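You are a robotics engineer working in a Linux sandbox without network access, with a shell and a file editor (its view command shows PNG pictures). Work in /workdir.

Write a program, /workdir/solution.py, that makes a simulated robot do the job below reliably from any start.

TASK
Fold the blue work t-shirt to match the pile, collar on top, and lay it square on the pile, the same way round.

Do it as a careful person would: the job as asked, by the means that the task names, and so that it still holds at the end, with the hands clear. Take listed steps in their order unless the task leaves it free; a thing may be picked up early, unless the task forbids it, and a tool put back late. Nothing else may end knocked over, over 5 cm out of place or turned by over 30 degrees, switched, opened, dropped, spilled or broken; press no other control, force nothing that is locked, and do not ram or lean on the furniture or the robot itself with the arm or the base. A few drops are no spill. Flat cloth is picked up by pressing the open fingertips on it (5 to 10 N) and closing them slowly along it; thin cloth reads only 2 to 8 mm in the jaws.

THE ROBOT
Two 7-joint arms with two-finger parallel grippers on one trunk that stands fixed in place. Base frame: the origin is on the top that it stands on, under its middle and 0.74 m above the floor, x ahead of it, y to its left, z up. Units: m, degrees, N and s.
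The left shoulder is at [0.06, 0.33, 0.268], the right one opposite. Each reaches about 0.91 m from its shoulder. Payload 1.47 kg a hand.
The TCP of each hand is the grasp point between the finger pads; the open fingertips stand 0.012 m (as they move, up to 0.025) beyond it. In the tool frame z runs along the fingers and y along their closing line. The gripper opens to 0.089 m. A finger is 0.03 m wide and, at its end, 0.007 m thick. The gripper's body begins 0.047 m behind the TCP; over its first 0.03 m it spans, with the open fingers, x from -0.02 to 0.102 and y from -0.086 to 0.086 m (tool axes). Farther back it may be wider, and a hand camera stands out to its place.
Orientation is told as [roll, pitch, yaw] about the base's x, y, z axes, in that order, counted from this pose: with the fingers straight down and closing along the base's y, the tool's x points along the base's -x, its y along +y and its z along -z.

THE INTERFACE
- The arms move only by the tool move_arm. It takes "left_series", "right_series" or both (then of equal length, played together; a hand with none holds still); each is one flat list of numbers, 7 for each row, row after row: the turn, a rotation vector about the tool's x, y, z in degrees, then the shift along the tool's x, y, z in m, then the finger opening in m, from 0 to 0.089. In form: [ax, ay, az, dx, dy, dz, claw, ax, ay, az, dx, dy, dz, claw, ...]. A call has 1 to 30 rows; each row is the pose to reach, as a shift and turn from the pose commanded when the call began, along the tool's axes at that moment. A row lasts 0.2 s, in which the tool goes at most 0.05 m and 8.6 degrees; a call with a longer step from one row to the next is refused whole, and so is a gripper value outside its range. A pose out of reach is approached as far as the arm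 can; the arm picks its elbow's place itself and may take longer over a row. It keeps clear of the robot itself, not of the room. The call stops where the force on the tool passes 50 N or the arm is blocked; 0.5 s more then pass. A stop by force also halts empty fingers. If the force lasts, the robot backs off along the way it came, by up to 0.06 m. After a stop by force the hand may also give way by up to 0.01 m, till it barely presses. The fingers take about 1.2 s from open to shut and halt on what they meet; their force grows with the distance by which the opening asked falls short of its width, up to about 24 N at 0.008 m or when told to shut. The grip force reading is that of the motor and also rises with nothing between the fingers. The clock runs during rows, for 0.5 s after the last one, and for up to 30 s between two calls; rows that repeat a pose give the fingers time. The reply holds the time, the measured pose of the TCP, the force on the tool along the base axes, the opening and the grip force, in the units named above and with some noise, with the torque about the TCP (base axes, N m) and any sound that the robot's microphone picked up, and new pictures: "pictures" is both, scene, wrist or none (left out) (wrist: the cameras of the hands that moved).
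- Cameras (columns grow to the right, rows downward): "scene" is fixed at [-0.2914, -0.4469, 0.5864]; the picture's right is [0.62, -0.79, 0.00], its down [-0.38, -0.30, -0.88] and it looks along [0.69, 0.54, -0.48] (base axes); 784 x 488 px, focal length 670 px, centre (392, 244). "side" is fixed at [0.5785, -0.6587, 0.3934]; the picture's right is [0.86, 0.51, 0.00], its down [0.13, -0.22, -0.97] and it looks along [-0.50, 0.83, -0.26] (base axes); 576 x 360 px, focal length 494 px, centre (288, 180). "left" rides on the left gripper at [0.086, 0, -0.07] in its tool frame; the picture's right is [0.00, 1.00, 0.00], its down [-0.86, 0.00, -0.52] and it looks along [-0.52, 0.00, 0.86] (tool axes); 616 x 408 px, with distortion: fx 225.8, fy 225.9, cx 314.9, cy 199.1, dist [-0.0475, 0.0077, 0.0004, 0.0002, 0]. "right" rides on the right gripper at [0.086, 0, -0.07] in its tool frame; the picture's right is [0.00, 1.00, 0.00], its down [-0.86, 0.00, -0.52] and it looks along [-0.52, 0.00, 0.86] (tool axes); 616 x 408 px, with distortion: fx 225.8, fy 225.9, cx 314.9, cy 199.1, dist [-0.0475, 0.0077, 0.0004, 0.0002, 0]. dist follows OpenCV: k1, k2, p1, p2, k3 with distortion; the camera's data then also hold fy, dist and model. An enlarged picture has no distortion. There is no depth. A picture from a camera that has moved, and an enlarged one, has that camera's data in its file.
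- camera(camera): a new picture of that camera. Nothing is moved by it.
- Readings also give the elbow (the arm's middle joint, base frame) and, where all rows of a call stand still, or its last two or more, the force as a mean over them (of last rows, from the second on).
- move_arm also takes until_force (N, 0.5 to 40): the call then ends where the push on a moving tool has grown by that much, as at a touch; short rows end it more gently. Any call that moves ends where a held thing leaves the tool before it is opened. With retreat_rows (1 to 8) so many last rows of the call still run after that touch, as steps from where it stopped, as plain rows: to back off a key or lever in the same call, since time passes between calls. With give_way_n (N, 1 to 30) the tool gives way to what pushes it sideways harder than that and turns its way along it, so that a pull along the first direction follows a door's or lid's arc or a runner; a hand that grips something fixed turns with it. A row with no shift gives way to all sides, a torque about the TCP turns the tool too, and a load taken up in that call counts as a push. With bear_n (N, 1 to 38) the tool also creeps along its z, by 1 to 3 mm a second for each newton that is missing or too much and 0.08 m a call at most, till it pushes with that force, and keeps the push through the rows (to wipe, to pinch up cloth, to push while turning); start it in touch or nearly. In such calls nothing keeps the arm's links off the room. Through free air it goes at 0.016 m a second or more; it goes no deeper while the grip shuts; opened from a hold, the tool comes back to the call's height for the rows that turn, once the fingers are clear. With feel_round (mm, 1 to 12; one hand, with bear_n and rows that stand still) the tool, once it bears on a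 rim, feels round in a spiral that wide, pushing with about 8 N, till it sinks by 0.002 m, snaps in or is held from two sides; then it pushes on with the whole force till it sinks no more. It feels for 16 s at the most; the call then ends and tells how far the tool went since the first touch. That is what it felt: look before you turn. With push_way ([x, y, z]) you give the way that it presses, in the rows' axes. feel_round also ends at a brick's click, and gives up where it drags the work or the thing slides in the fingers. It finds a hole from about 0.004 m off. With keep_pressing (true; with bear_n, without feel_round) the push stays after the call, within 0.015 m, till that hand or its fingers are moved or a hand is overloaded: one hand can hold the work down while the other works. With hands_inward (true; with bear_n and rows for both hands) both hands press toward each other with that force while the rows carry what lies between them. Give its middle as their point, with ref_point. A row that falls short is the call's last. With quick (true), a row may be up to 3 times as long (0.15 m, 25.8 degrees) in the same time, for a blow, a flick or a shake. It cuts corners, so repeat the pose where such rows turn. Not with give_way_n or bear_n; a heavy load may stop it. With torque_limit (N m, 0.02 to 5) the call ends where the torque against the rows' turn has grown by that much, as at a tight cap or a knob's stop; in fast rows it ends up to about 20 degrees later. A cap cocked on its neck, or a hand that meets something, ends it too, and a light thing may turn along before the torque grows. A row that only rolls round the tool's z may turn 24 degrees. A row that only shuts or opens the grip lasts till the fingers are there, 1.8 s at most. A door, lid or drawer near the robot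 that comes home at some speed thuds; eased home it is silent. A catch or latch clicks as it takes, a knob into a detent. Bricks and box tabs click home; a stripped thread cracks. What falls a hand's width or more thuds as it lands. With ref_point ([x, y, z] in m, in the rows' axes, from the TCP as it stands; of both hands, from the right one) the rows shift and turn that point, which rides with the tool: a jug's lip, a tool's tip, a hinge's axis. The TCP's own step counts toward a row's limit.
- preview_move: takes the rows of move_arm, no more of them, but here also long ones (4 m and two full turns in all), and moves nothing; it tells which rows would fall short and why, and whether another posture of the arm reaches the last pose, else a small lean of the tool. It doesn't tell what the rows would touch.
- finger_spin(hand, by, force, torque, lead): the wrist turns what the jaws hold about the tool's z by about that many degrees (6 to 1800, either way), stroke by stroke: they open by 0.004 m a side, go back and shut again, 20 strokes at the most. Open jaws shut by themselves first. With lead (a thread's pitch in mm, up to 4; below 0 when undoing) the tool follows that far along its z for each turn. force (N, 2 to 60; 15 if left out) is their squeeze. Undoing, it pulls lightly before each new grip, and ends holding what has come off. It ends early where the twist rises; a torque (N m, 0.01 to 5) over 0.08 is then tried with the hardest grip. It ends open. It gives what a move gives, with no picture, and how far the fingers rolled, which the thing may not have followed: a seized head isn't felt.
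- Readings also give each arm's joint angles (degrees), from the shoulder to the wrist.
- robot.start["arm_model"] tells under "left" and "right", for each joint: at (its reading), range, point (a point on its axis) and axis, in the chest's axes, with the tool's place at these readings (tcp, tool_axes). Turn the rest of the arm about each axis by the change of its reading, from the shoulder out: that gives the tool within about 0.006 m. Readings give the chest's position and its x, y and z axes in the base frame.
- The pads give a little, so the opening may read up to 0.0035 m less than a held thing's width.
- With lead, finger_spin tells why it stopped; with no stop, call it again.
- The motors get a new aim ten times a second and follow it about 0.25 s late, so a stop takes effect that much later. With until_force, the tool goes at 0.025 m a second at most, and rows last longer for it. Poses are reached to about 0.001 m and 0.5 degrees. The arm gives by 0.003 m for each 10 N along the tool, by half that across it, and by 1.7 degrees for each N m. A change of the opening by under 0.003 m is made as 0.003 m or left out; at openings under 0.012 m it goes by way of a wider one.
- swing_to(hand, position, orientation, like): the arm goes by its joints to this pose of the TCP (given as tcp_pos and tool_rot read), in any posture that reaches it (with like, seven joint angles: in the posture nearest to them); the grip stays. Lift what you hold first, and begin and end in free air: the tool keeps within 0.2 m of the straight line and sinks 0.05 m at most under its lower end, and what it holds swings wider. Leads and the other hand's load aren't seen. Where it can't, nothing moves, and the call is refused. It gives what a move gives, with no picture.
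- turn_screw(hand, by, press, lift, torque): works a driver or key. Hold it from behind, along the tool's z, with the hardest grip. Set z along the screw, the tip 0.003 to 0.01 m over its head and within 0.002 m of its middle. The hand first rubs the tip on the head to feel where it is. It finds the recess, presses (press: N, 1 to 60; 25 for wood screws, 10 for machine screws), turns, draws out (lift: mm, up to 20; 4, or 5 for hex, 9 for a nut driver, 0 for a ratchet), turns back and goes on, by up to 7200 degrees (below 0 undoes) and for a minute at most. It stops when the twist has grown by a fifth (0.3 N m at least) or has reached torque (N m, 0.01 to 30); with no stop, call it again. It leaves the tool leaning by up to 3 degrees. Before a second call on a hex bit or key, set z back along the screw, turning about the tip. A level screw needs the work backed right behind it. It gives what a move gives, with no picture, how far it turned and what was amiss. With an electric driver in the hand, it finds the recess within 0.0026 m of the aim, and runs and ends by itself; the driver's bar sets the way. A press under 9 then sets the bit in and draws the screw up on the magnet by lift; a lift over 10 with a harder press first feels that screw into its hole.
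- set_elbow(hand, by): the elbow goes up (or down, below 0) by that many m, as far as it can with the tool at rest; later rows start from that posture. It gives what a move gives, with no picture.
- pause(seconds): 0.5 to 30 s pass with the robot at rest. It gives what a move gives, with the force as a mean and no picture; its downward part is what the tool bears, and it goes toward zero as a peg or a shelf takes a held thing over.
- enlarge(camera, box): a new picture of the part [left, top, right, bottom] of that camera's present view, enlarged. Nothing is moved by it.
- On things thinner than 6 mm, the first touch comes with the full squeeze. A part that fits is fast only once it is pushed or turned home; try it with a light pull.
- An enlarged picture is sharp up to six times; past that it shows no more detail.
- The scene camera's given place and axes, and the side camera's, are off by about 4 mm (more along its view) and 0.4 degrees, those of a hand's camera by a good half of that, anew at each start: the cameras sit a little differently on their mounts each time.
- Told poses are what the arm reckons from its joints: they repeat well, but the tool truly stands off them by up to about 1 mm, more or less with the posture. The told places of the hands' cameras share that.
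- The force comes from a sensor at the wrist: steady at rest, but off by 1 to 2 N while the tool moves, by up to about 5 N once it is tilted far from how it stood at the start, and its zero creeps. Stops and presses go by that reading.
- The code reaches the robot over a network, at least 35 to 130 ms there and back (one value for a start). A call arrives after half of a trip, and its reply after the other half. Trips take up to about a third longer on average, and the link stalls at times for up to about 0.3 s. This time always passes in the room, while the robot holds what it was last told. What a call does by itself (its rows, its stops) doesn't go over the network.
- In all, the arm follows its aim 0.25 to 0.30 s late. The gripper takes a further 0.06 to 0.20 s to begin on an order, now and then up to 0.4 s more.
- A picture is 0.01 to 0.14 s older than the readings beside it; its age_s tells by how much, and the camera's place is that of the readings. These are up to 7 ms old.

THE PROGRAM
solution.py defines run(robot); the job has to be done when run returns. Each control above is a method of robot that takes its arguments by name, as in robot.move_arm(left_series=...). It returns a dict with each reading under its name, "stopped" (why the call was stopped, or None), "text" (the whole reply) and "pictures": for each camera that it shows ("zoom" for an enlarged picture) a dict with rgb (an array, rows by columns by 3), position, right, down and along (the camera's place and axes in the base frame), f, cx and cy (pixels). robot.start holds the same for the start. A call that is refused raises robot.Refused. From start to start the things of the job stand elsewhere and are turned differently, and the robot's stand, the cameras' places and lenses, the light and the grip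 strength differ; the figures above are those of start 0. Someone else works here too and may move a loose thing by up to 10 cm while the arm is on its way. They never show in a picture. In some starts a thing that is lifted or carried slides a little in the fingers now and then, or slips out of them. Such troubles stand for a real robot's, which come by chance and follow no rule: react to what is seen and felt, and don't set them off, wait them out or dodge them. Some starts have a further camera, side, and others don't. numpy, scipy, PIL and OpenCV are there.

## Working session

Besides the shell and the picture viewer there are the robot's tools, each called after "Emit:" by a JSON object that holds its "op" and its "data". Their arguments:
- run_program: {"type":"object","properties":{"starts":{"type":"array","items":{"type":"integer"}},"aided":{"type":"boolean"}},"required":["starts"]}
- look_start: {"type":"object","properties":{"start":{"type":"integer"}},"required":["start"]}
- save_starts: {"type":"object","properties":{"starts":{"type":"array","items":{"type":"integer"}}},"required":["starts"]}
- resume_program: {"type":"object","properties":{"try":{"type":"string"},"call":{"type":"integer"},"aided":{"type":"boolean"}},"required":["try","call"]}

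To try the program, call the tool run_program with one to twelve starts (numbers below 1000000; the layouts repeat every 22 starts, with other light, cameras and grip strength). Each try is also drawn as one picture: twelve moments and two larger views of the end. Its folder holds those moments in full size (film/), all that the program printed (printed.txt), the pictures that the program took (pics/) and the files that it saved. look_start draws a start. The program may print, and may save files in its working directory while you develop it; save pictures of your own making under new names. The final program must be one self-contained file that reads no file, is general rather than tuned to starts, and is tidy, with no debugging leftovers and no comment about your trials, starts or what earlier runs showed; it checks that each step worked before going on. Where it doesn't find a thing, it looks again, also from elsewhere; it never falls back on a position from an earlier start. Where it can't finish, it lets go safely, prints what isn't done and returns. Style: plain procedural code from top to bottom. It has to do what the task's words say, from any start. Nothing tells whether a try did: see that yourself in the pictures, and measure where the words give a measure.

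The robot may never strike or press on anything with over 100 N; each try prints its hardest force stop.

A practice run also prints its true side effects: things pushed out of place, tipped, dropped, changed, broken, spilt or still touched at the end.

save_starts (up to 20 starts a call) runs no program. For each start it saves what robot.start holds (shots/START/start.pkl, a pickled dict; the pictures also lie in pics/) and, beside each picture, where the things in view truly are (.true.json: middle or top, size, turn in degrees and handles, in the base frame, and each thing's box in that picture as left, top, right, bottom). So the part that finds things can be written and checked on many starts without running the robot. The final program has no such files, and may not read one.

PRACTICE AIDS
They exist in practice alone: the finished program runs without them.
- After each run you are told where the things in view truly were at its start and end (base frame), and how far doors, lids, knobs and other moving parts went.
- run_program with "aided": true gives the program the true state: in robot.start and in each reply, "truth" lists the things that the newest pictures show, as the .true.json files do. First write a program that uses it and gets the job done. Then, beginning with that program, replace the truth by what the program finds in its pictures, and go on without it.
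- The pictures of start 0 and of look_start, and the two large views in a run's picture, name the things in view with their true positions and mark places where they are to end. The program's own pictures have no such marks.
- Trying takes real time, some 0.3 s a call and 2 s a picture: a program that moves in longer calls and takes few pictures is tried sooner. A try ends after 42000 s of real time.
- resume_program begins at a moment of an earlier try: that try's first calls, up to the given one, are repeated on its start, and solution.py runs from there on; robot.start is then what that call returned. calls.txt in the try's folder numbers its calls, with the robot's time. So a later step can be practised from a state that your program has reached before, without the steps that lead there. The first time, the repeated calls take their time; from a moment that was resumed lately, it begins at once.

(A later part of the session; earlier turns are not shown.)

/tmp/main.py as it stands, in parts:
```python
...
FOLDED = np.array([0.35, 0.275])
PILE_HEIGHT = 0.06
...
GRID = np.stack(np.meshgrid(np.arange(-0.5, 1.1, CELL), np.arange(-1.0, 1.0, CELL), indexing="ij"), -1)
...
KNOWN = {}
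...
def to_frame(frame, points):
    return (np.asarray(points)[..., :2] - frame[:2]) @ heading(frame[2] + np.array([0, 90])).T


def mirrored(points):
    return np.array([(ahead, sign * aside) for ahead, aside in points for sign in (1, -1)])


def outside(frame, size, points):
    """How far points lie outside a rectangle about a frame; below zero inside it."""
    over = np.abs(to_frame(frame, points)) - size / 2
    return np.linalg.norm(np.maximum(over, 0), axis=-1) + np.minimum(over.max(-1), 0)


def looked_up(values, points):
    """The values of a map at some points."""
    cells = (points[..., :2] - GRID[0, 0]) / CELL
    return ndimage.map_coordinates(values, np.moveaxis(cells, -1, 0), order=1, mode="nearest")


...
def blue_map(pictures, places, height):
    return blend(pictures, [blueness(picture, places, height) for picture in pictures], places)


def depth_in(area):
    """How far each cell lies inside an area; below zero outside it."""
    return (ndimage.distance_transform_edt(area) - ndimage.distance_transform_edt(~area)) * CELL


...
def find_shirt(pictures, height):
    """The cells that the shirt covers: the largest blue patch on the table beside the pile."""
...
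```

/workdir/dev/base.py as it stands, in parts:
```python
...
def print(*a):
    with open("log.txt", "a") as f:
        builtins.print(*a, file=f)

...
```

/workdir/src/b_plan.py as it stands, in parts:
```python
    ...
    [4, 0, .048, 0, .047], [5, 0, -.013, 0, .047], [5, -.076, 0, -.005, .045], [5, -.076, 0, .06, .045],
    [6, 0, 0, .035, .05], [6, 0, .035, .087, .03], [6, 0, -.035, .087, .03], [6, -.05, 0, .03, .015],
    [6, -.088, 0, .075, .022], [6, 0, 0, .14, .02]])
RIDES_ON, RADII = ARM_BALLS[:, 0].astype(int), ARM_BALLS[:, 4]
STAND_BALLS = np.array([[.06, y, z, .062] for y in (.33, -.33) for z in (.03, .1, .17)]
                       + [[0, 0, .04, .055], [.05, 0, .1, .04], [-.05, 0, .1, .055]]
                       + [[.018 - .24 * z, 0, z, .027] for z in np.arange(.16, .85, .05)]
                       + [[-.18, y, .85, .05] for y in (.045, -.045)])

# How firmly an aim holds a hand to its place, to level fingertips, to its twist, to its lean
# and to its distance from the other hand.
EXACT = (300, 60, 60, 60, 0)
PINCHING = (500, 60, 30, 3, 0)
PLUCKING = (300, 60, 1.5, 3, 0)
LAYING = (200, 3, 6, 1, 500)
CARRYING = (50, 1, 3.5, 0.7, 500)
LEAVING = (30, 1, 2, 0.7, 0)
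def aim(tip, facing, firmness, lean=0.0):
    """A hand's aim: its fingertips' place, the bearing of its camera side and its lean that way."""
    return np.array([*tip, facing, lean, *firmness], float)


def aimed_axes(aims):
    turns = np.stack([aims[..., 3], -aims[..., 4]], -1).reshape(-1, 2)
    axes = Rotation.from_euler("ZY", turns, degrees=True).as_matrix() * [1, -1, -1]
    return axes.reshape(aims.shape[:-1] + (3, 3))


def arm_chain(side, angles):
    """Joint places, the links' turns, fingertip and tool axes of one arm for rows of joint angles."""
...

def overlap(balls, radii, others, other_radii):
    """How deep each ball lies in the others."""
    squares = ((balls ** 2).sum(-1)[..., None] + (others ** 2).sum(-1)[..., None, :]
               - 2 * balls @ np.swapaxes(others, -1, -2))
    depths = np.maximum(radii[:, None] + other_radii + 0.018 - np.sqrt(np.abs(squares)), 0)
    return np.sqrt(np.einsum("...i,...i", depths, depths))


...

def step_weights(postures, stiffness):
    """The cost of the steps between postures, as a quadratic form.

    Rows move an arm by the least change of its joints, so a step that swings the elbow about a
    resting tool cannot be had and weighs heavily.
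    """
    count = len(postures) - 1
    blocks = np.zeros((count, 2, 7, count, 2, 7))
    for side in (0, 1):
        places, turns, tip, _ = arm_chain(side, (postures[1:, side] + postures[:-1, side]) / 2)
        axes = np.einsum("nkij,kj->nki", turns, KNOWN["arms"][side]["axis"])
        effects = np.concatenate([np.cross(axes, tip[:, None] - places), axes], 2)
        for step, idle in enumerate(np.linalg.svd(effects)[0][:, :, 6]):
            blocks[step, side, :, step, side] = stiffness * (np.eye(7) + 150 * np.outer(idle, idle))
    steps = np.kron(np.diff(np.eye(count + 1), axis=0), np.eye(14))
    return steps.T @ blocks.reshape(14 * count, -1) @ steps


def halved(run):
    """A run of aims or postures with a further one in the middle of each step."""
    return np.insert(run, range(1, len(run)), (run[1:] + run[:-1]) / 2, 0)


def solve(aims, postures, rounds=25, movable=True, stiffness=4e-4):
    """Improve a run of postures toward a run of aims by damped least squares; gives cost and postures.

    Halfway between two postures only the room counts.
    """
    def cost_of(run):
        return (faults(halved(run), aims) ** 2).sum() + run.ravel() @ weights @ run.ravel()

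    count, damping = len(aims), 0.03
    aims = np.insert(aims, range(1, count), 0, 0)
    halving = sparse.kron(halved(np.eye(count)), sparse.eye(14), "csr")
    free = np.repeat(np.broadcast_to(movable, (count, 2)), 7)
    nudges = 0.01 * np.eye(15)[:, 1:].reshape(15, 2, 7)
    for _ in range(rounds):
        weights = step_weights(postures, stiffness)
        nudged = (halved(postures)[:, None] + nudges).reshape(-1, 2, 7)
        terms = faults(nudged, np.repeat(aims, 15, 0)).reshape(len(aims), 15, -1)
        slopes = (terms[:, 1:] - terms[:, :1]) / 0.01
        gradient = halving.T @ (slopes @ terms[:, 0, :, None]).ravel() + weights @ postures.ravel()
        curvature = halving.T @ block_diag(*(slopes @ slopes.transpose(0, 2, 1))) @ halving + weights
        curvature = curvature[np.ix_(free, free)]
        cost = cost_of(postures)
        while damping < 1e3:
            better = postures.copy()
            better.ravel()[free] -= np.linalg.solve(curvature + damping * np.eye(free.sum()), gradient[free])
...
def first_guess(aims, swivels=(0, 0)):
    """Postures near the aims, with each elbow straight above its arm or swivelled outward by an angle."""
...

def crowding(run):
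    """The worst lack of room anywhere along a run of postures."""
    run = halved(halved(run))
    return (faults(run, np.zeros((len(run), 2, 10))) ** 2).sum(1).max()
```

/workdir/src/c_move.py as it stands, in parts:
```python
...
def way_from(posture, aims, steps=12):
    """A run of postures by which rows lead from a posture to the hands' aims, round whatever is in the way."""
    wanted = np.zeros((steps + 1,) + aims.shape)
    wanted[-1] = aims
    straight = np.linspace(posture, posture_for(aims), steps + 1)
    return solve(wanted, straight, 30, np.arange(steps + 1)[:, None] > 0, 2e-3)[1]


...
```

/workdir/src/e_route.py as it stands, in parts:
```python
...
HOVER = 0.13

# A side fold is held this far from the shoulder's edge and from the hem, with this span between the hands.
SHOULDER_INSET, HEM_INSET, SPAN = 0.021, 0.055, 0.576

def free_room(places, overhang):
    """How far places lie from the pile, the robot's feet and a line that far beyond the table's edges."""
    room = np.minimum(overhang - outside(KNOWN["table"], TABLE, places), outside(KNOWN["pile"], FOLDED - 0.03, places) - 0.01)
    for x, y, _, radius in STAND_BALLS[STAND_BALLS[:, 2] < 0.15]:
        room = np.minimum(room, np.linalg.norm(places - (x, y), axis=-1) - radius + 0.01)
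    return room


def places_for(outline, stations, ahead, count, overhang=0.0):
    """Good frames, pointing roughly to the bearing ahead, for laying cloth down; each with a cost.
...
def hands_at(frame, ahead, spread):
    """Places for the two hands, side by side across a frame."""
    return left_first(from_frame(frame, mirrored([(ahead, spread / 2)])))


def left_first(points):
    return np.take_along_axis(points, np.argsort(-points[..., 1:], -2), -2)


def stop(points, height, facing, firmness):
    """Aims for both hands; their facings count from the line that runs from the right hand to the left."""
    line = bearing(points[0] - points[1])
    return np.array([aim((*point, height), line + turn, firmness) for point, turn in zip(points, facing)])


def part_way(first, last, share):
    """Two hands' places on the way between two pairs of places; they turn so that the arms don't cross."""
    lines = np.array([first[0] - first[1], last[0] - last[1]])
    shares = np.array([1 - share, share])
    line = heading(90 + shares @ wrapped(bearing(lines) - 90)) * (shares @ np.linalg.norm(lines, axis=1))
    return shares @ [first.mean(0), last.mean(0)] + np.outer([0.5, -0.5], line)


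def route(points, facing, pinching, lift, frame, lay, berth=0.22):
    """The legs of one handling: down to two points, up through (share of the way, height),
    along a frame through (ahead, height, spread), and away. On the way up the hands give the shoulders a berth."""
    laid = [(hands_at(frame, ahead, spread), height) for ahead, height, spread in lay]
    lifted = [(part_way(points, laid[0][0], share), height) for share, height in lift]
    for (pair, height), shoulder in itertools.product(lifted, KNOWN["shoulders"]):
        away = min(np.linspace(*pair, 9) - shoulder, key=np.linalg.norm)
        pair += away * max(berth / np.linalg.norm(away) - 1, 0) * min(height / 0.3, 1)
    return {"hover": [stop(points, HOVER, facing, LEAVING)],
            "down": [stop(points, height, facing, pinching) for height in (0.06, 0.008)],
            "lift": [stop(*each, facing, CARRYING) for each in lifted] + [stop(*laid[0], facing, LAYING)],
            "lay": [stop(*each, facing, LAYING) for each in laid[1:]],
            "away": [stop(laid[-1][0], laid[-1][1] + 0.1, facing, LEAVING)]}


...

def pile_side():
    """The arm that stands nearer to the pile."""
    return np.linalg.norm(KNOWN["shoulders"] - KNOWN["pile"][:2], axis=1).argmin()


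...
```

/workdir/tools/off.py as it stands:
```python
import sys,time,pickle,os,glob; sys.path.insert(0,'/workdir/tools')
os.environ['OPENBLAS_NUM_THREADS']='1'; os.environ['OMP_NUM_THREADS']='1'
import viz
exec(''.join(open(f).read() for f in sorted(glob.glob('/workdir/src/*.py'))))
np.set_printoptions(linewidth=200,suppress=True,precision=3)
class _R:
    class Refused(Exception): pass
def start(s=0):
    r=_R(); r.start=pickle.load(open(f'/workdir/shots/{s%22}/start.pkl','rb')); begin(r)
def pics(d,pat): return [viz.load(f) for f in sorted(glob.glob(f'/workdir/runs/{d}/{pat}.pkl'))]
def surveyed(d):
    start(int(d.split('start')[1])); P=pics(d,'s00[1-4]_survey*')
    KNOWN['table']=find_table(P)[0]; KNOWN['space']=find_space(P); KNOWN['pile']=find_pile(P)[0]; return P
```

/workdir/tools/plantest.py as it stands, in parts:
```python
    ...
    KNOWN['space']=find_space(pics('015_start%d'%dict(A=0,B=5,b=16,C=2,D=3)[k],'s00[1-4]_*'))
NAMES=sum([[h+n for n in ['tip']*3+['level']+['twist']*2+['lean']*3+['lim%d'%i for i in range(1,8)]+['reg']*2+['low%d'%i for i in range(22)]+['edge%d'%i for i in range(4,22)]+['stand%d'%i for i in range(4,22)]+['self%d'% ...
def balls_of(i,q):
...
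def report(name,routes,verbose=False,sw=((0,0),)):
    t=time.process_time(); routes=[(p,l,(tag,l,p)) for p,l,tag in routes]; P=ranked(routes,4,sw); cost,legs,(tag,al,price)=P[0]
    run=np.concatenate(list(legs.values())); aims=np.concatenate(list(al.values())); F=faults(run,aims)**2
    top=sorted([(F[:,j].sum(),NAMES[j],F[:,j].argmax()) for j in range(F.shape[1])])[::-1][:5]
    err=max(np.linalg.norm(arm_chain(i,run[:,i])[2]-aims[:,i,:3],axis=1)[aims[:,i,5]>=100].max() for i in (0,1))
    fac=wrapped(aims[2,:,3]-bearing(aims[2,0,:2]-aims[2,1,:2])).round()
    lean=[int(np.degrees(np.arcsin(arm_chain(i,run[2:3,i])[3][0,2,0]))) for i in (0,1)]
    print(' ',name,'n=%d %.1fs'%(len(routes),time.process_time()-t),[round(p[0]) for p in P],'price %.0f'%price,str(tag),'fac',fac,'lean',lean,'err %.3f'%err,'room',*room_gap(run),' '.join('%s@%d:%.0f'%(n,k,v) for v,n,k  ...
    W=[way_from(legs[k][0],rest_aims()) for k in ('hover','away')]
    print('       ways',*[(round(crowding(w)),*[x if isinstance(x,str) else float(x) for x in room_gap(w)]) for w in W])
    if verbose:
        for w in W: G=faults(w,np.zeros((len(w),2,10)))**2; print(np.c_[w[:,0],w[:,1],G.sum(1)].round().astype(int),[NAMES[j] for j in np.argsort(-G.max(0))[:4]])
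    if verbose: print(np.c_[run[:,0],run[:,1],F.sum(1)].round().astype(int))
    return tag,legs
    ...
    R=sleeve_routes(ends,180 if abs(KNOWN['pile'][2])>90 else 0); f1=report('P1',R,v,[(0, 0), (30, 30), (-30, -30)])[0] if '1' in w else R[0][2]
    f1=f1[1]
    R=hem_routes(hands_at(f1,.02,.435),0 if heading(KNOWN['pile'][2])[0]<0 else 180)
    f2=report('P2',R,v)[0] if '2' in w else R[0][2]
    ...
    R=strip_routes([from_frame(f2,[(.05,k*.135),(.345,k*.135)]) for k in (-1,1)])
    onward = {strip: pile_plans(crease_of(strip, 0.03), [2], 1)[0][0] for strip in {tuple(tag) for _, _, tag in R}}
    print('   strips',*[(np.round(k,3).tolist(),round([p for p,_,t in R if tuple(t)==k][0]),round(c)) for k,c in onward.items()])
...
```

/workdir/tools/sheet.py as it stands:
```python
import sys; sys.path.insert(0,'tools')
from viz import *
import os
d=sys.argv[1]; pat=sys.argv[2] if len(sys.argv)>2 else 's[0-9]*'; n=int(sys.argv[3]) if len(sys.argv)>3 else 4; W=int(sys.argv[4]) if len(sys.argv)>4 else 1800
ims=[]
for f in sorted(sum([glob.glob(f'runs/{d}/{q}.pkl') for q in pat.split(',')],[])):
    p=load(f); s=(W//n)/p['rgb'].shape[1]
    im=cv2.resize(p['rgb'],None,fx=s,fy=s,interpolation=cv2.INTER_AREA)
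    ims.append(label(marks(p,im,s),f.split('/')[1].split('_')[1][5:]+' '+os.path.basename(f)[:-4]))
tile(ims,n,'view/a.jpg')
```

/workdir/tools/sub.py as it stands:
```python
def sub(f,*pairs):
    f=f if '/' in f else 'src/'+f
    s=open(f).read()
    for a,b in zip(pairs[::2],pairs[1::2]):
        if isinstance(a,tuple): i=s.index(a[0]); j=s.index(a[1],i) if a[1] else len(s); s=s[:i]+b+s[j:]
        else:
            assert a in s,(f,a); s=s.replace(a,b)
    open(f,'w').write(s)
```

View /workdir/view/a.jpg

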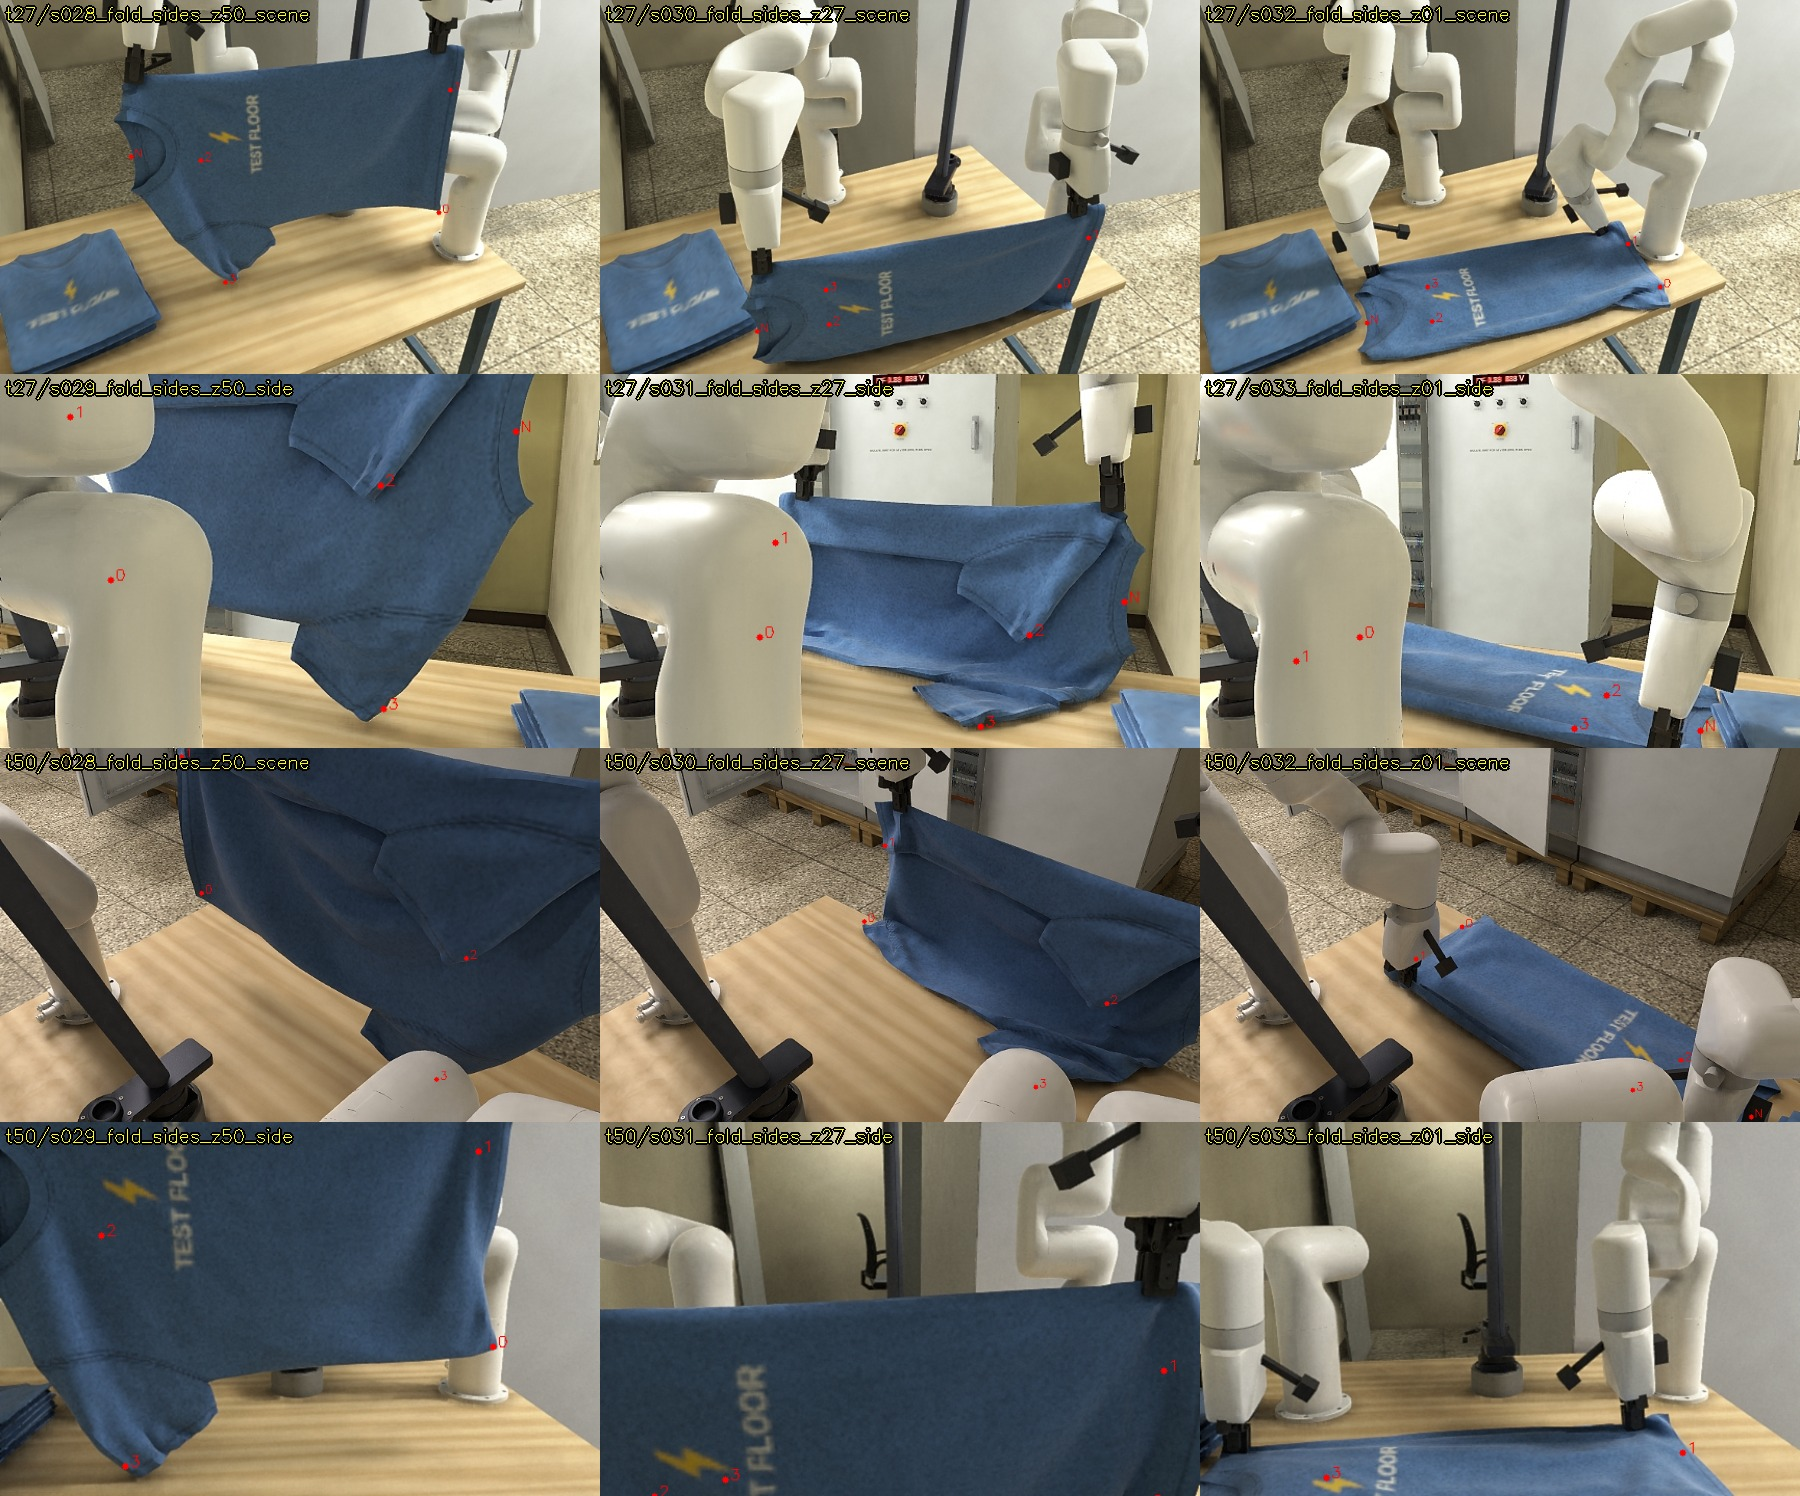

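```bash
cd /workdir && python3 tools/sheet.py 020_start45 '*sides_z27*,*sides_z01*' 2 1200
```

```text
(no output)
```

View /workdir/view/a.jpg

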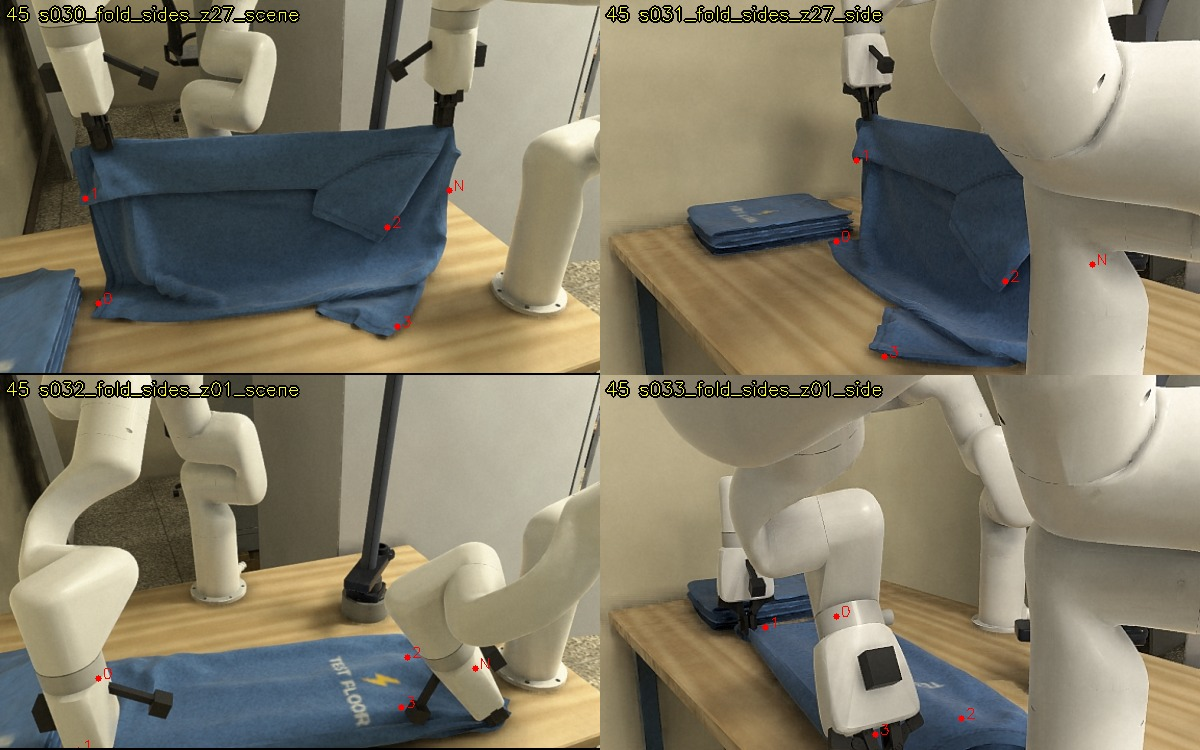

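```bash
cd /workdir && cat tools/tops.py; cat > /tmp/t.py <<'E'
exec(open('/workdir/tools/off.py').read())
for d in sorted(glob.glob('runs/019*')+glob.glob('runs/020*')):
    d=d[5:]; start(int(d.split('start')[1])); out=[]
    for step in ('open_hem','lay_flat','fold_sides'):
        P=pics(d,f's*_{step}_*T')[:2]
        if not P: continue
        KNOWN.update(P[0]['known']); cloth=find_shirt(P,.004); inner=depth_in(cloth)>.025
        t=blue_map(P,GRID[inner],.005); out.append((step,int((t<0).sum()),int((t<.7*np.median(t)).sum())))
    print(d,out)
E
python3 /tmp/t.py; python3 tools/tops.py '020*' .004 'hem|flat|sides'
```

```text
# one row per run: blended top views at each look
exec(open('/workdir/tools/off.py').read())
rows=[]; res=float(sys.argv[2]) if len(sys.argv)>2 else .003; pat=sys.argv[3] if len(sys.argv)>3 else ''
for d in sorted(sum([glob.glob('runs/'+p) for p in sys.argv[1].split(',')],[])):
    fs=[f for f in sorted(glob.glob(d+'/s*T.pkl')) if 'survey' not in f and re.search(pat,f)]; ims=[]
    for f,g in zip(fs,fs[1:]):
        if 'leftT' in f and 'rightT' in g:
            P=[viz.load(f),viz.load(g)]; KNOWN.update(P[0]['known'])
            try: c=GRID[find_shirt(P,.006)]; c=(c.min(0)+c.max(0))/2
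            except Setback: c=np.array([.3,0])
            U=np.stack(np.meshgrid(np.arange(.38,-.38,-res),np.arange(.45,-.45,-res),indexing='ij'),-1)+c
            im=np.dstack([blend(P,[seen_at(p,p['rgb'][...,k]*1.,U,.006) for p in P],U) for k in range(3)])
            im=np.uint8(np.clip(255*(im/255)**.8,0,255)).copy()
            for t in P[0]['truth'] or P[1]['truth'] or []:
                if t['name'].startswith('blue'):
                    for k,Q in enumerate(t['own_corners']+[t['neck']]):
                        q=np.int32((c+[.38,.45]-Q[:2])/res)[::-1]; cv2.circle(im,q,2,(255,0,0),-1); cv2.putText(im,'0123N'[k],q+[3,0],0,.4,(255,0,0),1)
            ims.append(viz.label(im,d.split('start')[1]+' '+os.path.basename(f)[1:-10]))
    rows.append(ims)
n=int(sys.argv[4]) if len(sys.argv)>4 else 0
if n: viz.tile(sum(rows,[]),n,'view/b.jpg')
else:
    n=max(map(len,rows)); viz.tile(sum([r+[np.zeros((1,1,3),np.uint8)]*(n-len(r)) for r in rows],[]),n,'view/b.jpg')
019_start27 [('open_hem', 49, 406)]
019_start45 [('open_hem', 0, 474)]
019_start46 [('open_hem', 0, 355)]
019_start50 [('open_hem', 72, 638)]
019_start52 []
019_start60 [('open_hem', 0, 505)]
020_start27 [('open_hem', 52, 436), ('lay_flat', 33, 156), ('fold_sides', 195, 325)]
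020_start45 [('open_hem', 0, 478), ('lay_flat', 0, 246), ('fold_sides', 166, 270)]
020_start46 [('open_hem', 0, 364), ('lay_flat', 160, 281), ('fold_sides', 211, 388)]
020_start50 [('open_hem', 72, 629), ('lay_flat', 144, 1588), ('fold_sides', 35, 115)]
020_start52 [('open_hem', 104, 460), ('lay_flat', 256, 539), ('fold_sides', 52, 414)]
020_start60 [('open_hem', 0, 498), ('lay_flat', 164, 477), ('fold_sides', 86, 198)]
```

View /workdir/view/b.jpg

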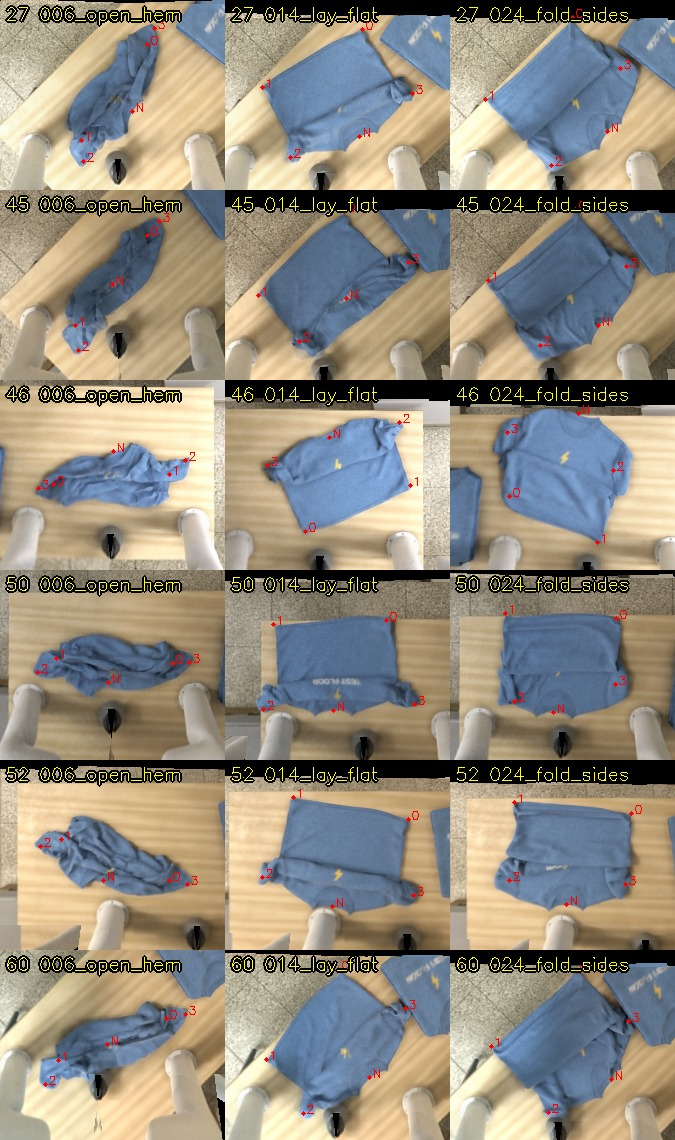

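```bash
cd /workdir && cp -r src /tmp/src_020 && cat > /tmp/e.py <<'E'
exec(open('tools/sub.py').read())
sub('b_plan.py',
"""[6, -.05, 0, .03, .015],
    [6, -.088, 0, .075, .022], [6, 0, 0, .14, .02]])""","""[6, -.05, 0, .03, .015],
    [6, -.088, 0, .075, .022], [6, .045, 0, .045, .027], [6, 0, 0, .14, .02]])""",
"""

# How firmly an aim""","""
MARGIN = 0.018

# How firmly an aim""",
("def overlap(","def step_weights"),'''def held_point(tip, tool):
    """Held cloth hangs from a place a little behind the tips of leaning fingers, toward their upper edge."""
    return tip + np.concatenate([-0.014 * tool[..., :2, 2], 0.005 * tool[..., 2:, 0] ** 2], -1)


def overlap(balls, radii, others, other_radii):
    """How deep each ball lies in the others."""
    squares = ((balls ** 2).sum(-1)[..., None] + (others ** 2).sum(-1)[..., None, :]
               - 2 * balls @ np.swapaxes(others, -1, -2))
    depths = np.maximum(radii[:, None] + other_radii - np.sqrt(np.abs(squares)), 0)
    return np.sqrt(np.einsum("...i,...i", depths, depths))


def faults(postures, aims, margin):
    """All that is amiss with each posture of both arms: missed aims, joint limits and lack of room."""
    wanted, padded = aimed_axes(aims), RADII + margin
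    terms, both, tips = [], [], []
    for side in (0, 1):
        angles, firmness = postures[:, side], aims[:, side, 5:]
        places, turns, tip, tool = arm_chain(side, angles)
        tip = np.where(firmness[:, 4:] > 0, held_point(tip, tool), tip)
        askew = tool - wanted[:, side]
        terms += [firmness[:, :1] * (tip - aims[:, side, :3]), firmness[:, 1:2] * askew[:, 2:, 1],
                  firmness[:, 2:3] * askew[:, :2, 1], firmness[:, 3:4] * askew[:, :, 2]]
        low, high = KNOWN["arms"][side]["range"].T + min(margin / MARGIN, 1) * np.array([[8, 8, 8, 38, 8, 8, 8], [-8] * 7])
        terms += [0.5 * (angles - np.clip(angles, low, high)), 0.004 * angles[:, [2, 4]] * (margin > 0)]
        balls = places[:, RIDES_ON] + np.einsum("nbij,bj->nbi", turns[:, RIDES_ON], KNOWN["arms"][side]["balls"])
        off_pile = np.hypot(np.maximum(outside(KNOWN["pile"], FOLDED + 0.03, balls), 0),
                            np.maximum(balls[..., 2] - PILE_HEIGHT, 0))
        terms += [100 * np.maximum(padded - 0.003 - np.minimum(balls[..., 2], off_pile), 0),
                  170 * np.maximum(padded[4:] - looked_up(KNOWN["space"], balls[:, 4:]), 0),
                  150 * overlap(balls[:, 4:], padded[4:], STAND_BALLS[:, :3], STAND_BALLS[:, 3]),
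                  150 * overlap(balls[:, 11:], RADII[11:] + min(margin, MARGIN), balls[:, :5], RADII[:5])]
        both.append(balls)
        tips.append(tip)
    stretch = np.linalg.norm(tips[0] - tips[1], axis=1) - np.linalg.norm(aims[:, 0, :3] - aims[:, 1, :3], axis=1)
    terms.append((aims[:, :, 9].min(1) * stretch)[:, None])
    return np.concatenate(terms + [150 * overlap(both[0], padded, both[1], RADII)], 1)


''',
"stiffness=4e-4):","stiffness=4e-4, margin=MARGIN):",
"faults(halved(run), aims)","faults(halved(run), aims, margin)",
"np.repeat(aims, 15, 0))","np.repeat(aims, 15, 0), margin)",
("def crowding",None),'''def crowding(run, margin):
    """The worst lack of room anywhere along a run of postures."""
    run = halved(halved(run))
    return (faults(run, np.zeros((len(run), 2, 10)), margin) ** 2).sum(1).max()


''')
sub('c_move.py',"> 0, 2e-3)[1]","> 0, 2e-3, 0.04)[1]",
'''to the hands' aims, round whatever is in the way."""''','''to the hands' aims, well clear of whatever is in the way."""''')
sub('e_route.py',
("# A side fold is held","def free_room"),'''# A side fold is held this far from the shoulder's edge and from the hem, with about this span between the hands.
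SHOULDER_INSET, HEM_INSET, SPAN = 0.021, 0.055, 0.576


''',
("def route(","def pile_side"),'''def route(points, facing, pinching, lift, frame, slack, lay, berth=0.22):
    """The legs of one handling: down to two points, up through (share of the way, height) to a slack spread,
    apart, along a frame through (ahead, height, widest spread), and away.

    On the way up the hands give the shoulders a berth.
    """
    laid = [(hands_at(frame, ahead, spread), height) for ahead, height, spread in [(*lay[0][:2], slack), *lay]]
    lifted = [(part_way(points, laid[0][0], share), height) for share, height in lift]
    for (pair, height), shoulder in itertools.product(lifted, KNOWN["shoulders"]):
        away = min(np.linspace(*pair, 9) - shoulder, key=np.linalg.norm)
        pair += away * max(berth / np.linalg.norm(away) - 1, 0) * min(height / 0.3, 1)
    return {"hover": [stop(points, HOVER, facing, LEAVING)],
            "down": [stop(points, height, facing, pinching) for height in (0.06, 0.008)],
            "lift": [stop(*each, facing, CARRYING) for each in lifted] + [stop(*laid[0], facing, LAYING)],
            "apart": [stop(*laid[1], facing, LAYING)],
            "lay": [stop(*each, facing, LAYING) for each in laid[2:]],
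            "away": [stop(laid[-1][0], laid[-1][1] + 0.1, facing, LEAVING)]}


def ranked(routes, keep=4, swivels=((0, 0),)):
    """Solve routes, each given with a price and a tag, into plans with postures for each leg; the best first."""
    trials = []
    for (price, legs, tag), swivel in itertools.product(routes, swivels):
        aims = np.concatenate(list(legs.values()))
        cost, run = solve(aims, first_guess(aims, swivel), 8)
        trials.append((price + cost + crowding(run, MARGIN) / 10, price, aims, run, legs, tag))
    plans = []
    for _, price, aims, run, legs, tag in sorted(trials, key=lambda trial: trial[0])[:keep]:
        cost, run = solve(aims, run, 40)
        parts = np.split(run, np.cumsum([len(leg) for leg in legs.values()]))
        cost += price + crowding(run, MARGIN) / 3 + 5 * crowding(run, 0)
        plans.append(dict(zip(legs, parts), cost=cost, aims=legs, tag=tag))
    return sorted(plans, key=lambda plan: plan["cost"])


def sleeve_routes(ends, ahead):
    """Routes for laying the hem open; the tag is the frame that points from hem to collar."""
    lift = [(0.12, 0.13), (0.35, 0.27), (0.6, 0.40), (0.85, 0.50)]
    lay = [(-0.05, 0.56, 0.63), (0.07, 0.43, 0.58), (0.18, 0.32, 0.565), (0.225, 0.21, 0.55), (0.23, 0.08, 0.48)]
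    outline = [(-0.045, 0.24), (0.18, 0.29), (0.24, 0.25), (0.32, 0.1)]
    stations = mirrored([(-0.04, 0.3), (0, 0.215), (0.18, 0.3), (0.23, 0.25)])
    slack = min(np.linalg.norm(ends[0] - ends[1]), 0.55)
    return [(price, route(ends, facing, PLUCKING, lift, frame, slack, lay), frame)
            for price, frame in places_for(outline, stations, ahead, 2)
            for facing in itertools.product((0, -90, 180), repeat=2)]


def hem_routes(corners, ahead):
    """Routes for laying the shirt flat, with a pleat to shorten it; the tag is the frame that points from collar to hem."""
    lift = [(0.05, 0.14), (0.2, 0.30), (0.45, 0.46), (0.72, 0.61)]
    lay = [(ahead, height, 0.45) for ahead, height in [(-0.01, 0.7), (0.1, 0.56), (0.22, 0.41), (0.28, 0.35), (0.15, 0.225),
                                                       (0.27, 0.125), (0.378, 0.035), (0.372, 0.012)]]
    outline = [(-0.01, 0.07), (0.075, 0.2), (0.14, 0.27), (0.25, 0.29), (0.4, 0.24)]
    stations = mirrored([(0.02, 0.215), (0.15, 0.215), (0.37, 0.215)])
    facing = (ahead + 90, ahead + 90)
    return [(price, route(left_first(corners), np.add(facing, twists), PLUCKING, lift, frame, 0.405, lay), frame)
            for price, frame in places_for(outline, stations, ahead, 3, 0.01)
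            for twists in itertools.product((45, -45), repeat=2)]


def strip_routes(fold_lines):
    """Routes for the side folds from the ends (shoulder, hem) of the left and the right fold line.

    The tag is the frame of the strip to be, pointing to its collar.
    """
    lift = [(0.05, 0.13), (0.25, 0.27), (0.5, 0.38), (0.75, 0.46)]
    lay = [(ahead, height, SPAN + 0.02) for ahead, height in [(0.078, 0.51), (-0.05, 0.379), (-0.13, 0.335), (-0.152, 0.275),
                                                              (-0.012, 0.15), (0.053, 0.083), (0.118, 0.018)]]
    outline = [(-SPAN / 2 - HEM_INSET, 0.125), (-0.15, 0.145), (0.2, 0.145), (SPAN / 2 + 0.015, 0.135), (SPAN / 2 + 0.035, 0.07)]
    stations = [((SPAN / 2, aside), (-SPAN / 2, aside)) for aside in (-0.135, 0, 0.135)]
    routes = []
    for price, strip in places_for(outline, stations, 90, 2, 0.03) + places_for(outline, stations, -90, 2, 0.03):
        for sign, points in zip((1, -1), fold_lines):
            held = points if strip[2] > 0 else points[::-1]
            routes += [(price, route(held, facing, PINCHING, lift, strip + [0, 0, 90 * sign], SPAN - 0.03, lay), strip)
                       for facing in itertools.product((0, 180), repeat=2)]
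    return routes


def pile_routes(crease, early):
    """Routes from two points on the strip's crease (its left, its right) onto the pile.

    The hand that comes from afar lets go that many stops before the end.
    """
    pile, far = KNOWN["pile"], 1 - pile_side()
    frame = pile + [0, 0, 180]
    spread = np.linalg.norm(crease[0] - crease[1])
    order = np.argsort(-to_frame(pile, KNOWN["shoulders"])[:, 1])
    first = min((ahead for ahead in np.arange(-0.215, -0.15, 0.005) if
                 np.linalg.norm(hands_at(frame, ahead, spread)[far] - KNOWN["shoulders"][far]) < 0.9), default=-0.15)
    lift = [(0, 0.2), (0.08, 0.37), (0.28, 0.425), (0.48, 0.425), (0.67, 0.425), (0.84, 0.425)]
    lay = [(ahead, PILE_HEIGHT + height, spread + 0.01) for ahead, height in
           [(first, 0.355), (first + 0.025, 0.315), (-0.11, 0.27), (-0.03, 0.21), (0.04, 0.15),
            (0.08, 0.1), (0.11, 0.06), (0.133, 0.04), (0.152, 0.025)]]
    routes = []
    for facing in itertools.product((0, 180), repeat=2):
        legs = route(crease[order], facing, PINCHING, lift, frame, spread - 0.01, lay, 0.17)
        if early:
            waiting = legs["lay"][-early - 1][far]
            for aims in legs["lay"][-early:] + legs["away"]:
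                aims[far] = aim(waiting[:3] + [0, 0, 0.07], waiting[3], LEAVING)
        routes.append((8 * early, legs, early))
    return routes


''')
sub('tools/plantest.py',"range(22)","range(23)","4,22","4,23","11,22","11,23",
"routes=[(p,l,(tag,l,p)) for p,l,tag in routes]; P=ranked(routes,4,sw); cost,legs,(tag,al,price)=P[0]","routes=[(p,l,(tag,l,p)) for p,l,tag in routes]; P=ranked(routes,4,sw); tag,al,price=P[0]['tag']; legs={k:P[0][k] for k in al}",
"faults(run,aims)","faults(run,aims,MARGIN)","round(p[0]) for","round(p['cost']) for","crowding(w)","crowding(w,0)","2,10)))","2,10)),.04)","    f1=f1[1]\n","","[2], 1)[0][0]","[2], 1)[0]['cost']","70*np","95*np",
"'err %.3f'%err","'err %.3f hard %.1f'%(err,crowding(run,0))")
E
python3 /tmp/e.py && (python3 tools/plantest.py 1234 6,5,16 > /tmp/o1 2>&1 & python3 tools/plantest.py 1234 2,8,1 > /tmp/o2 2>&1; wait; cat /tmp/o1 /tmp/o2 | sed 's/  */ /g; s/\b0\././g' | cut -c1-260)
```

```text
6 ('A', .192, -.576, 84)
 P1 n=9 12.8s [26, 32, 32, 37] price 11 [ .424 .11 180. ] fac [-90. -90.] lean [-27, -21] err .007 hard .0 room .272 .038 body .021 arms .285 Llean@2:4 Rlean@2:3
 ways (0, .272, .053, 'body', .021, 'arms', .35) (0, .285, .038, 'body', .058, 'arms', .286)
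 P2 n=8 6.5s [38, 41, 41, 44] price 25 [.094 .002 . ] fac [ 45. 135.] lean [2, 2] err .009 hard .0 room .308 .038 body .092 arms .222 
 ways (0, .337, .108, 'body', .165, 'arms', .299) (0, .34, .09, 'body', .162, 'arms', .311)
 strips ([.346, -.1, -90.0], 5, 41) ([.28, .104, 70.0], 9, 105) ([.346, .092, 90.0], 5, 116) ([.28, -.088, -70.0], 10, 54)
 P3 n=32 12.2s [59, 59, 61, 61] price 46 [ .346 -.1 -90. ] fac [. .] lean [-3, -3] err .004 hard .0 room .111 .091 body .046 arms .05 
 ways (0, .304, .196, 'body', .097, 'arms', .055) (0, .127, .06, 'body', .07, 'arms', .34)
 P4 n=12 12.4s [26, 41, 41, 52] price 0 0 fac [-180. -180.] lean [1, -5] err .011 hard .0 room .036 .163 body .057 arms .017 Llean@18:5 Rlevel@9:2 Rreg@18:1 Rreg@2:1
 ways (0, .271, .171, 'body', .165, 'arms', .018) (0, .042, .178, 'body', .078, 'arms', .073)
5 ('B', .547, -.457, 142)
 P1 n=9 13.0s [23, 26, 26, 36] price 8 [ .436 .014 210. ] fac [-180. -90.] lean [-11, -2] err .009 hard .0 room .292 .219 body .015 arms .193 Llean@1:2 Llean@1:2
 ways (0, .364, .237, 'body', .04, 'arms', .135) (0, .418, .219, 'body', .095, 'arms', .052)
 P2 n=8 8.6s [19, 24, 26, 26] price 4 [ .196 -.16 45. ] fac [135. 45.] lean [-1, -1] err .009 hard .0 room .368 .225 body .066 arms .194 Llean@7:1
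 ways (0, .392, .231, 'body', .12, 'arms', .038) (0, .249, .231, 'body', .098, 'arms', .235)
 strips ([.292, -.004, 130.0], 21, 126) ([.262, -.058, -75.0], 17, 52) ([.25, -.046, 105.0], 23, 90) ([.334, .014, -55.0], 15, 52)
 P3 n=32 14.3s [82, 83, 86, 86] price 67 [ .334 .014 -55. ] fac [-180. .] lean [0, -21] err .007 hard .0 room .345 .209 body .015 arms .05 Rlean@2:1 Rlean@2:1
 ways (0, .44, .215, 'body', .051, 'arms', .04) (0, .359, .231, 'body', .025, 'arms', .098)
 P4 n=12 15.4s [36, 37, 37, 44] price 0 0 fac [ . -180.] lean [-2, -5] err .015 hard .0 room .041 .227 body .074 arms .015 Ltip@9:8 Ltwist@9:3 Llean@9:3 Llean@10:3 Llean@11:3
 ways (0, .398, .228, 'body', .123, 'arms', .018) (0, .081, .235, 'body', .142, 'arms', .067)
16 ('b', .528, -.394, 124)
 P1 n=9 8.1s [39, 39, 40, 47] price 24 [ .4 .092 225. ] fac [ . -90.] lean [18, -14] err .010 hard .0 room .272 .191 body .025 arms .225 Llean@2:2 Rlean@2:2
 ways (0, .317, .189, 'body', .039, 'arms', .15) (0, .361, .298, 'body', .039, 'arms', .132)
 P2 n=4 5.2s [28, 32, 32, 36] price 11 [ .172 -.166 45. ] fac [135. 45.] lean [-14, 4] err .009 hard .0 room .331 .289 body .052 arms .175 Llean@1:4 Rtwist@8:1
 ways (0, .3, .298, 'body', .111, 'arms', .093) (0, .219, .297, 'body', .124, 'arms', .165)
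 strips ([.22, -.274, 90.0], 40, 80) ([.316, .02, -55.0], 25, 25) ([.316, .032, 125.0], 35, 36)
 P3 n=24 10.9s [69, 69, 69, 69] price 50 [ .316 .02 -55. ] fac [-180. .] lean [0, -3] err .011 hard .0 room .339 .211 body .012 arms .066 Llean@9:2 Rlow22@14:1 Llean@9:1
 ways (0, .364, .211, 'body', .109, 'arms', .07) (0, .285, .298, 'body', .092, 'arms', .289)
 P4 n=12 13.6s [9, 11, 11, 13] price 0 0 fac [-180. -180.] lean [1, -6] err .010 hard .0 room .037 .291 body .078 arms .018 Llean@9:2
 ways (0, .373, .297, 'body', .121, 'arms', .018) (0, .044, .297, 'body', .143, 'arms', .02)
2 ('C', .234, .57, -94)
 P1 n=18 17.4s [15, 15, 17, 17] price 5 [ .232 -.124 20. ] fac [-180. .] lean [-22, 0] err .004 hard .0 room .276 .047 body .06 arms .235 Llean@2:2
 ways (0, .278, .141, 'body', .074, 'arms', .299) (0, .32, .059, 'body', .172, 'arms', .183)
 P2 n=12 9.6s [20, 22, 25, 28] price 2 [ .55 .026 160. ] fac [-45. -45.] lean [1, -3] err .013 hard .0 room .302 .138 body .018 arms .195 Llean@7:2 Rlean@7:2
 ways (0, .302, .128, 'body', .103, 'arms', .229) (0, .326, .139, 'body', .046, 'arms', .195)
 strips ([.352, .062, 65.0], 4, 45) ([.334, -.082, -75.0], 4, 41) ([.418, .062, 85.0], 2, 45) ([.418, .038, -95.0], 2, 39)
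 P3 n=32 14.4s [52, 52, 53, 53] price 42 [ .418 .038 -95. ] fac [-180. .] lean [-5, 0] err .003 hard .0 room .342 .064 body .047 arms .064 
 ways (0, .368, .078, 'body', .087, 'arms', .065) (0, .349, .07, 'body', .173, 'arms', .299)
 P4 n=12 17.5s [39, 39, 42, 43] price 24 3 fac [. .] lean [-6, -1] err .014 hard .0 room .036 .235 body .058 arms .016 Rlean@9:5 Rlean@9:1
 ways (0, .344, .08, 'body', .173, 'arms', .018) (0, .045, .091, 'body', .085, 'arms', .021)
8 ('D', .35, -.26, 99)
 P1 n=18 18.9s [9, 9, 9, 11] price 2 [ .46 .248 170. ] fac [-90. -90.] lean [-2, -1] err .008 hard .0 room .044 .137 body .057 arms .121 
 ways (0, .039, .137, 'body', .102, 'arms', .121) (0, .04, .147, 'body', .13, 'arms', .122)
 P2 n=8 6.1s [12, 14, 15, 17] price 3 [.16 .302 . ] fac [135. 135.] lean [3, 3] err .010 hard .0 room .1 .066 body .103 arms .179 
 ways (0, .058, .153, 'body', .173, 'arms', .268) (0, .058, .153, 'body', .166, 'arms', .252)
 strips ([.298, .332, 100.0], 2, 400) ([.298, .314, -100.0], 1, 74) ([.298, .314, 80.0], 1, 181) ([.298, .332, -80.0], 2, 261)
 P3 n=32 11.8s [81, 81, 95, 95] price 75 [ .298 .314 -100. ] fac [-180. .] lean [3, -2] err .005 hard .0 room .046 .092 body .087 arms .034 
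 ways (0, .038, .156, 'body', .114, 'arms', .04) (0, .039, .154, 'body', .173, 'arms', .138)
 P4 n=12 12.5s [58, 61, 74, 77] price 0 0 fac [-180. -180.] lean [-16, -1] err .006 hard .0 room .036 .049 body .052 arms .006 Rlevel@1:24 Rtip@1:5 cross19@2:5 Llim4@2:2 Llean@2:1
 ways (0, .057, .05, 'body', .059, 'arms', .029) (0, .048, .153, 'body', .166, 'arms', .021)
1 ('B', .596, -.427, 127)
 P1 n=9 8.8s [33, 36, 46, 46] price 9 [ .442 .05 220. ] fac [ . -90.] lean [14, -3] err .013 hard .0 room .304 .235 body .013 arms .17 Llean@1:4 Llean@1:2 Llevel@8:1 Llean@9:1
 ways (0, .41, .234, 'body', .022, 'arms', .078) (0, .391, .215, 'body', .039, 'arms', .083)
 P2 n=8 6.8s [17, 21, 23, 23] price 3 [ .184 -.184 40. ] fac [135. 45.] lean [-3, 3] err .009 hard .0 room .356 .183 body .062 arms .174 Llean@7:1 Rtwist@8:1 Rlean@8:1
 ways (0, .35, .235, 'body', .113, 'arms', .215) (0, .297, .235, 'body', .117, 'arms', .244)
 strips ([.274, -.058, -75.0], 12, 33) ([.322, -.028, -55.0], 8, 33) ([.346, .014, 125.0], 12, 41) ([.352, .032, 145.0], 19, 40)
 P3 n=32 13.9s [53, 53, 54, 54] price 40 [ .322 -.028 -55. ] fac [-180. .] lean [0, -3] err .008 hard .0 room .333 .151 body .033 arms .067 
 ways (0, .415, .151, 'body', .109, 'arms', .069) (0, .315, .236, 'body', .087, 'arms', .263)
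 P4 n=12 11.6s [16, 18, 18, 24] price 0 0 fac [-180. -180.] lean [1, -7] err .013 hard .0 room .037 .239 body .093 arms .017 Llean@9:3 Llean@9:2 Llean@9:1 Rlevel@10:1
 ways (0, .401, .234, 'body', .128, 'arms', .018) (0, .044, .234, 'body', .137, 'arms', .037)
```

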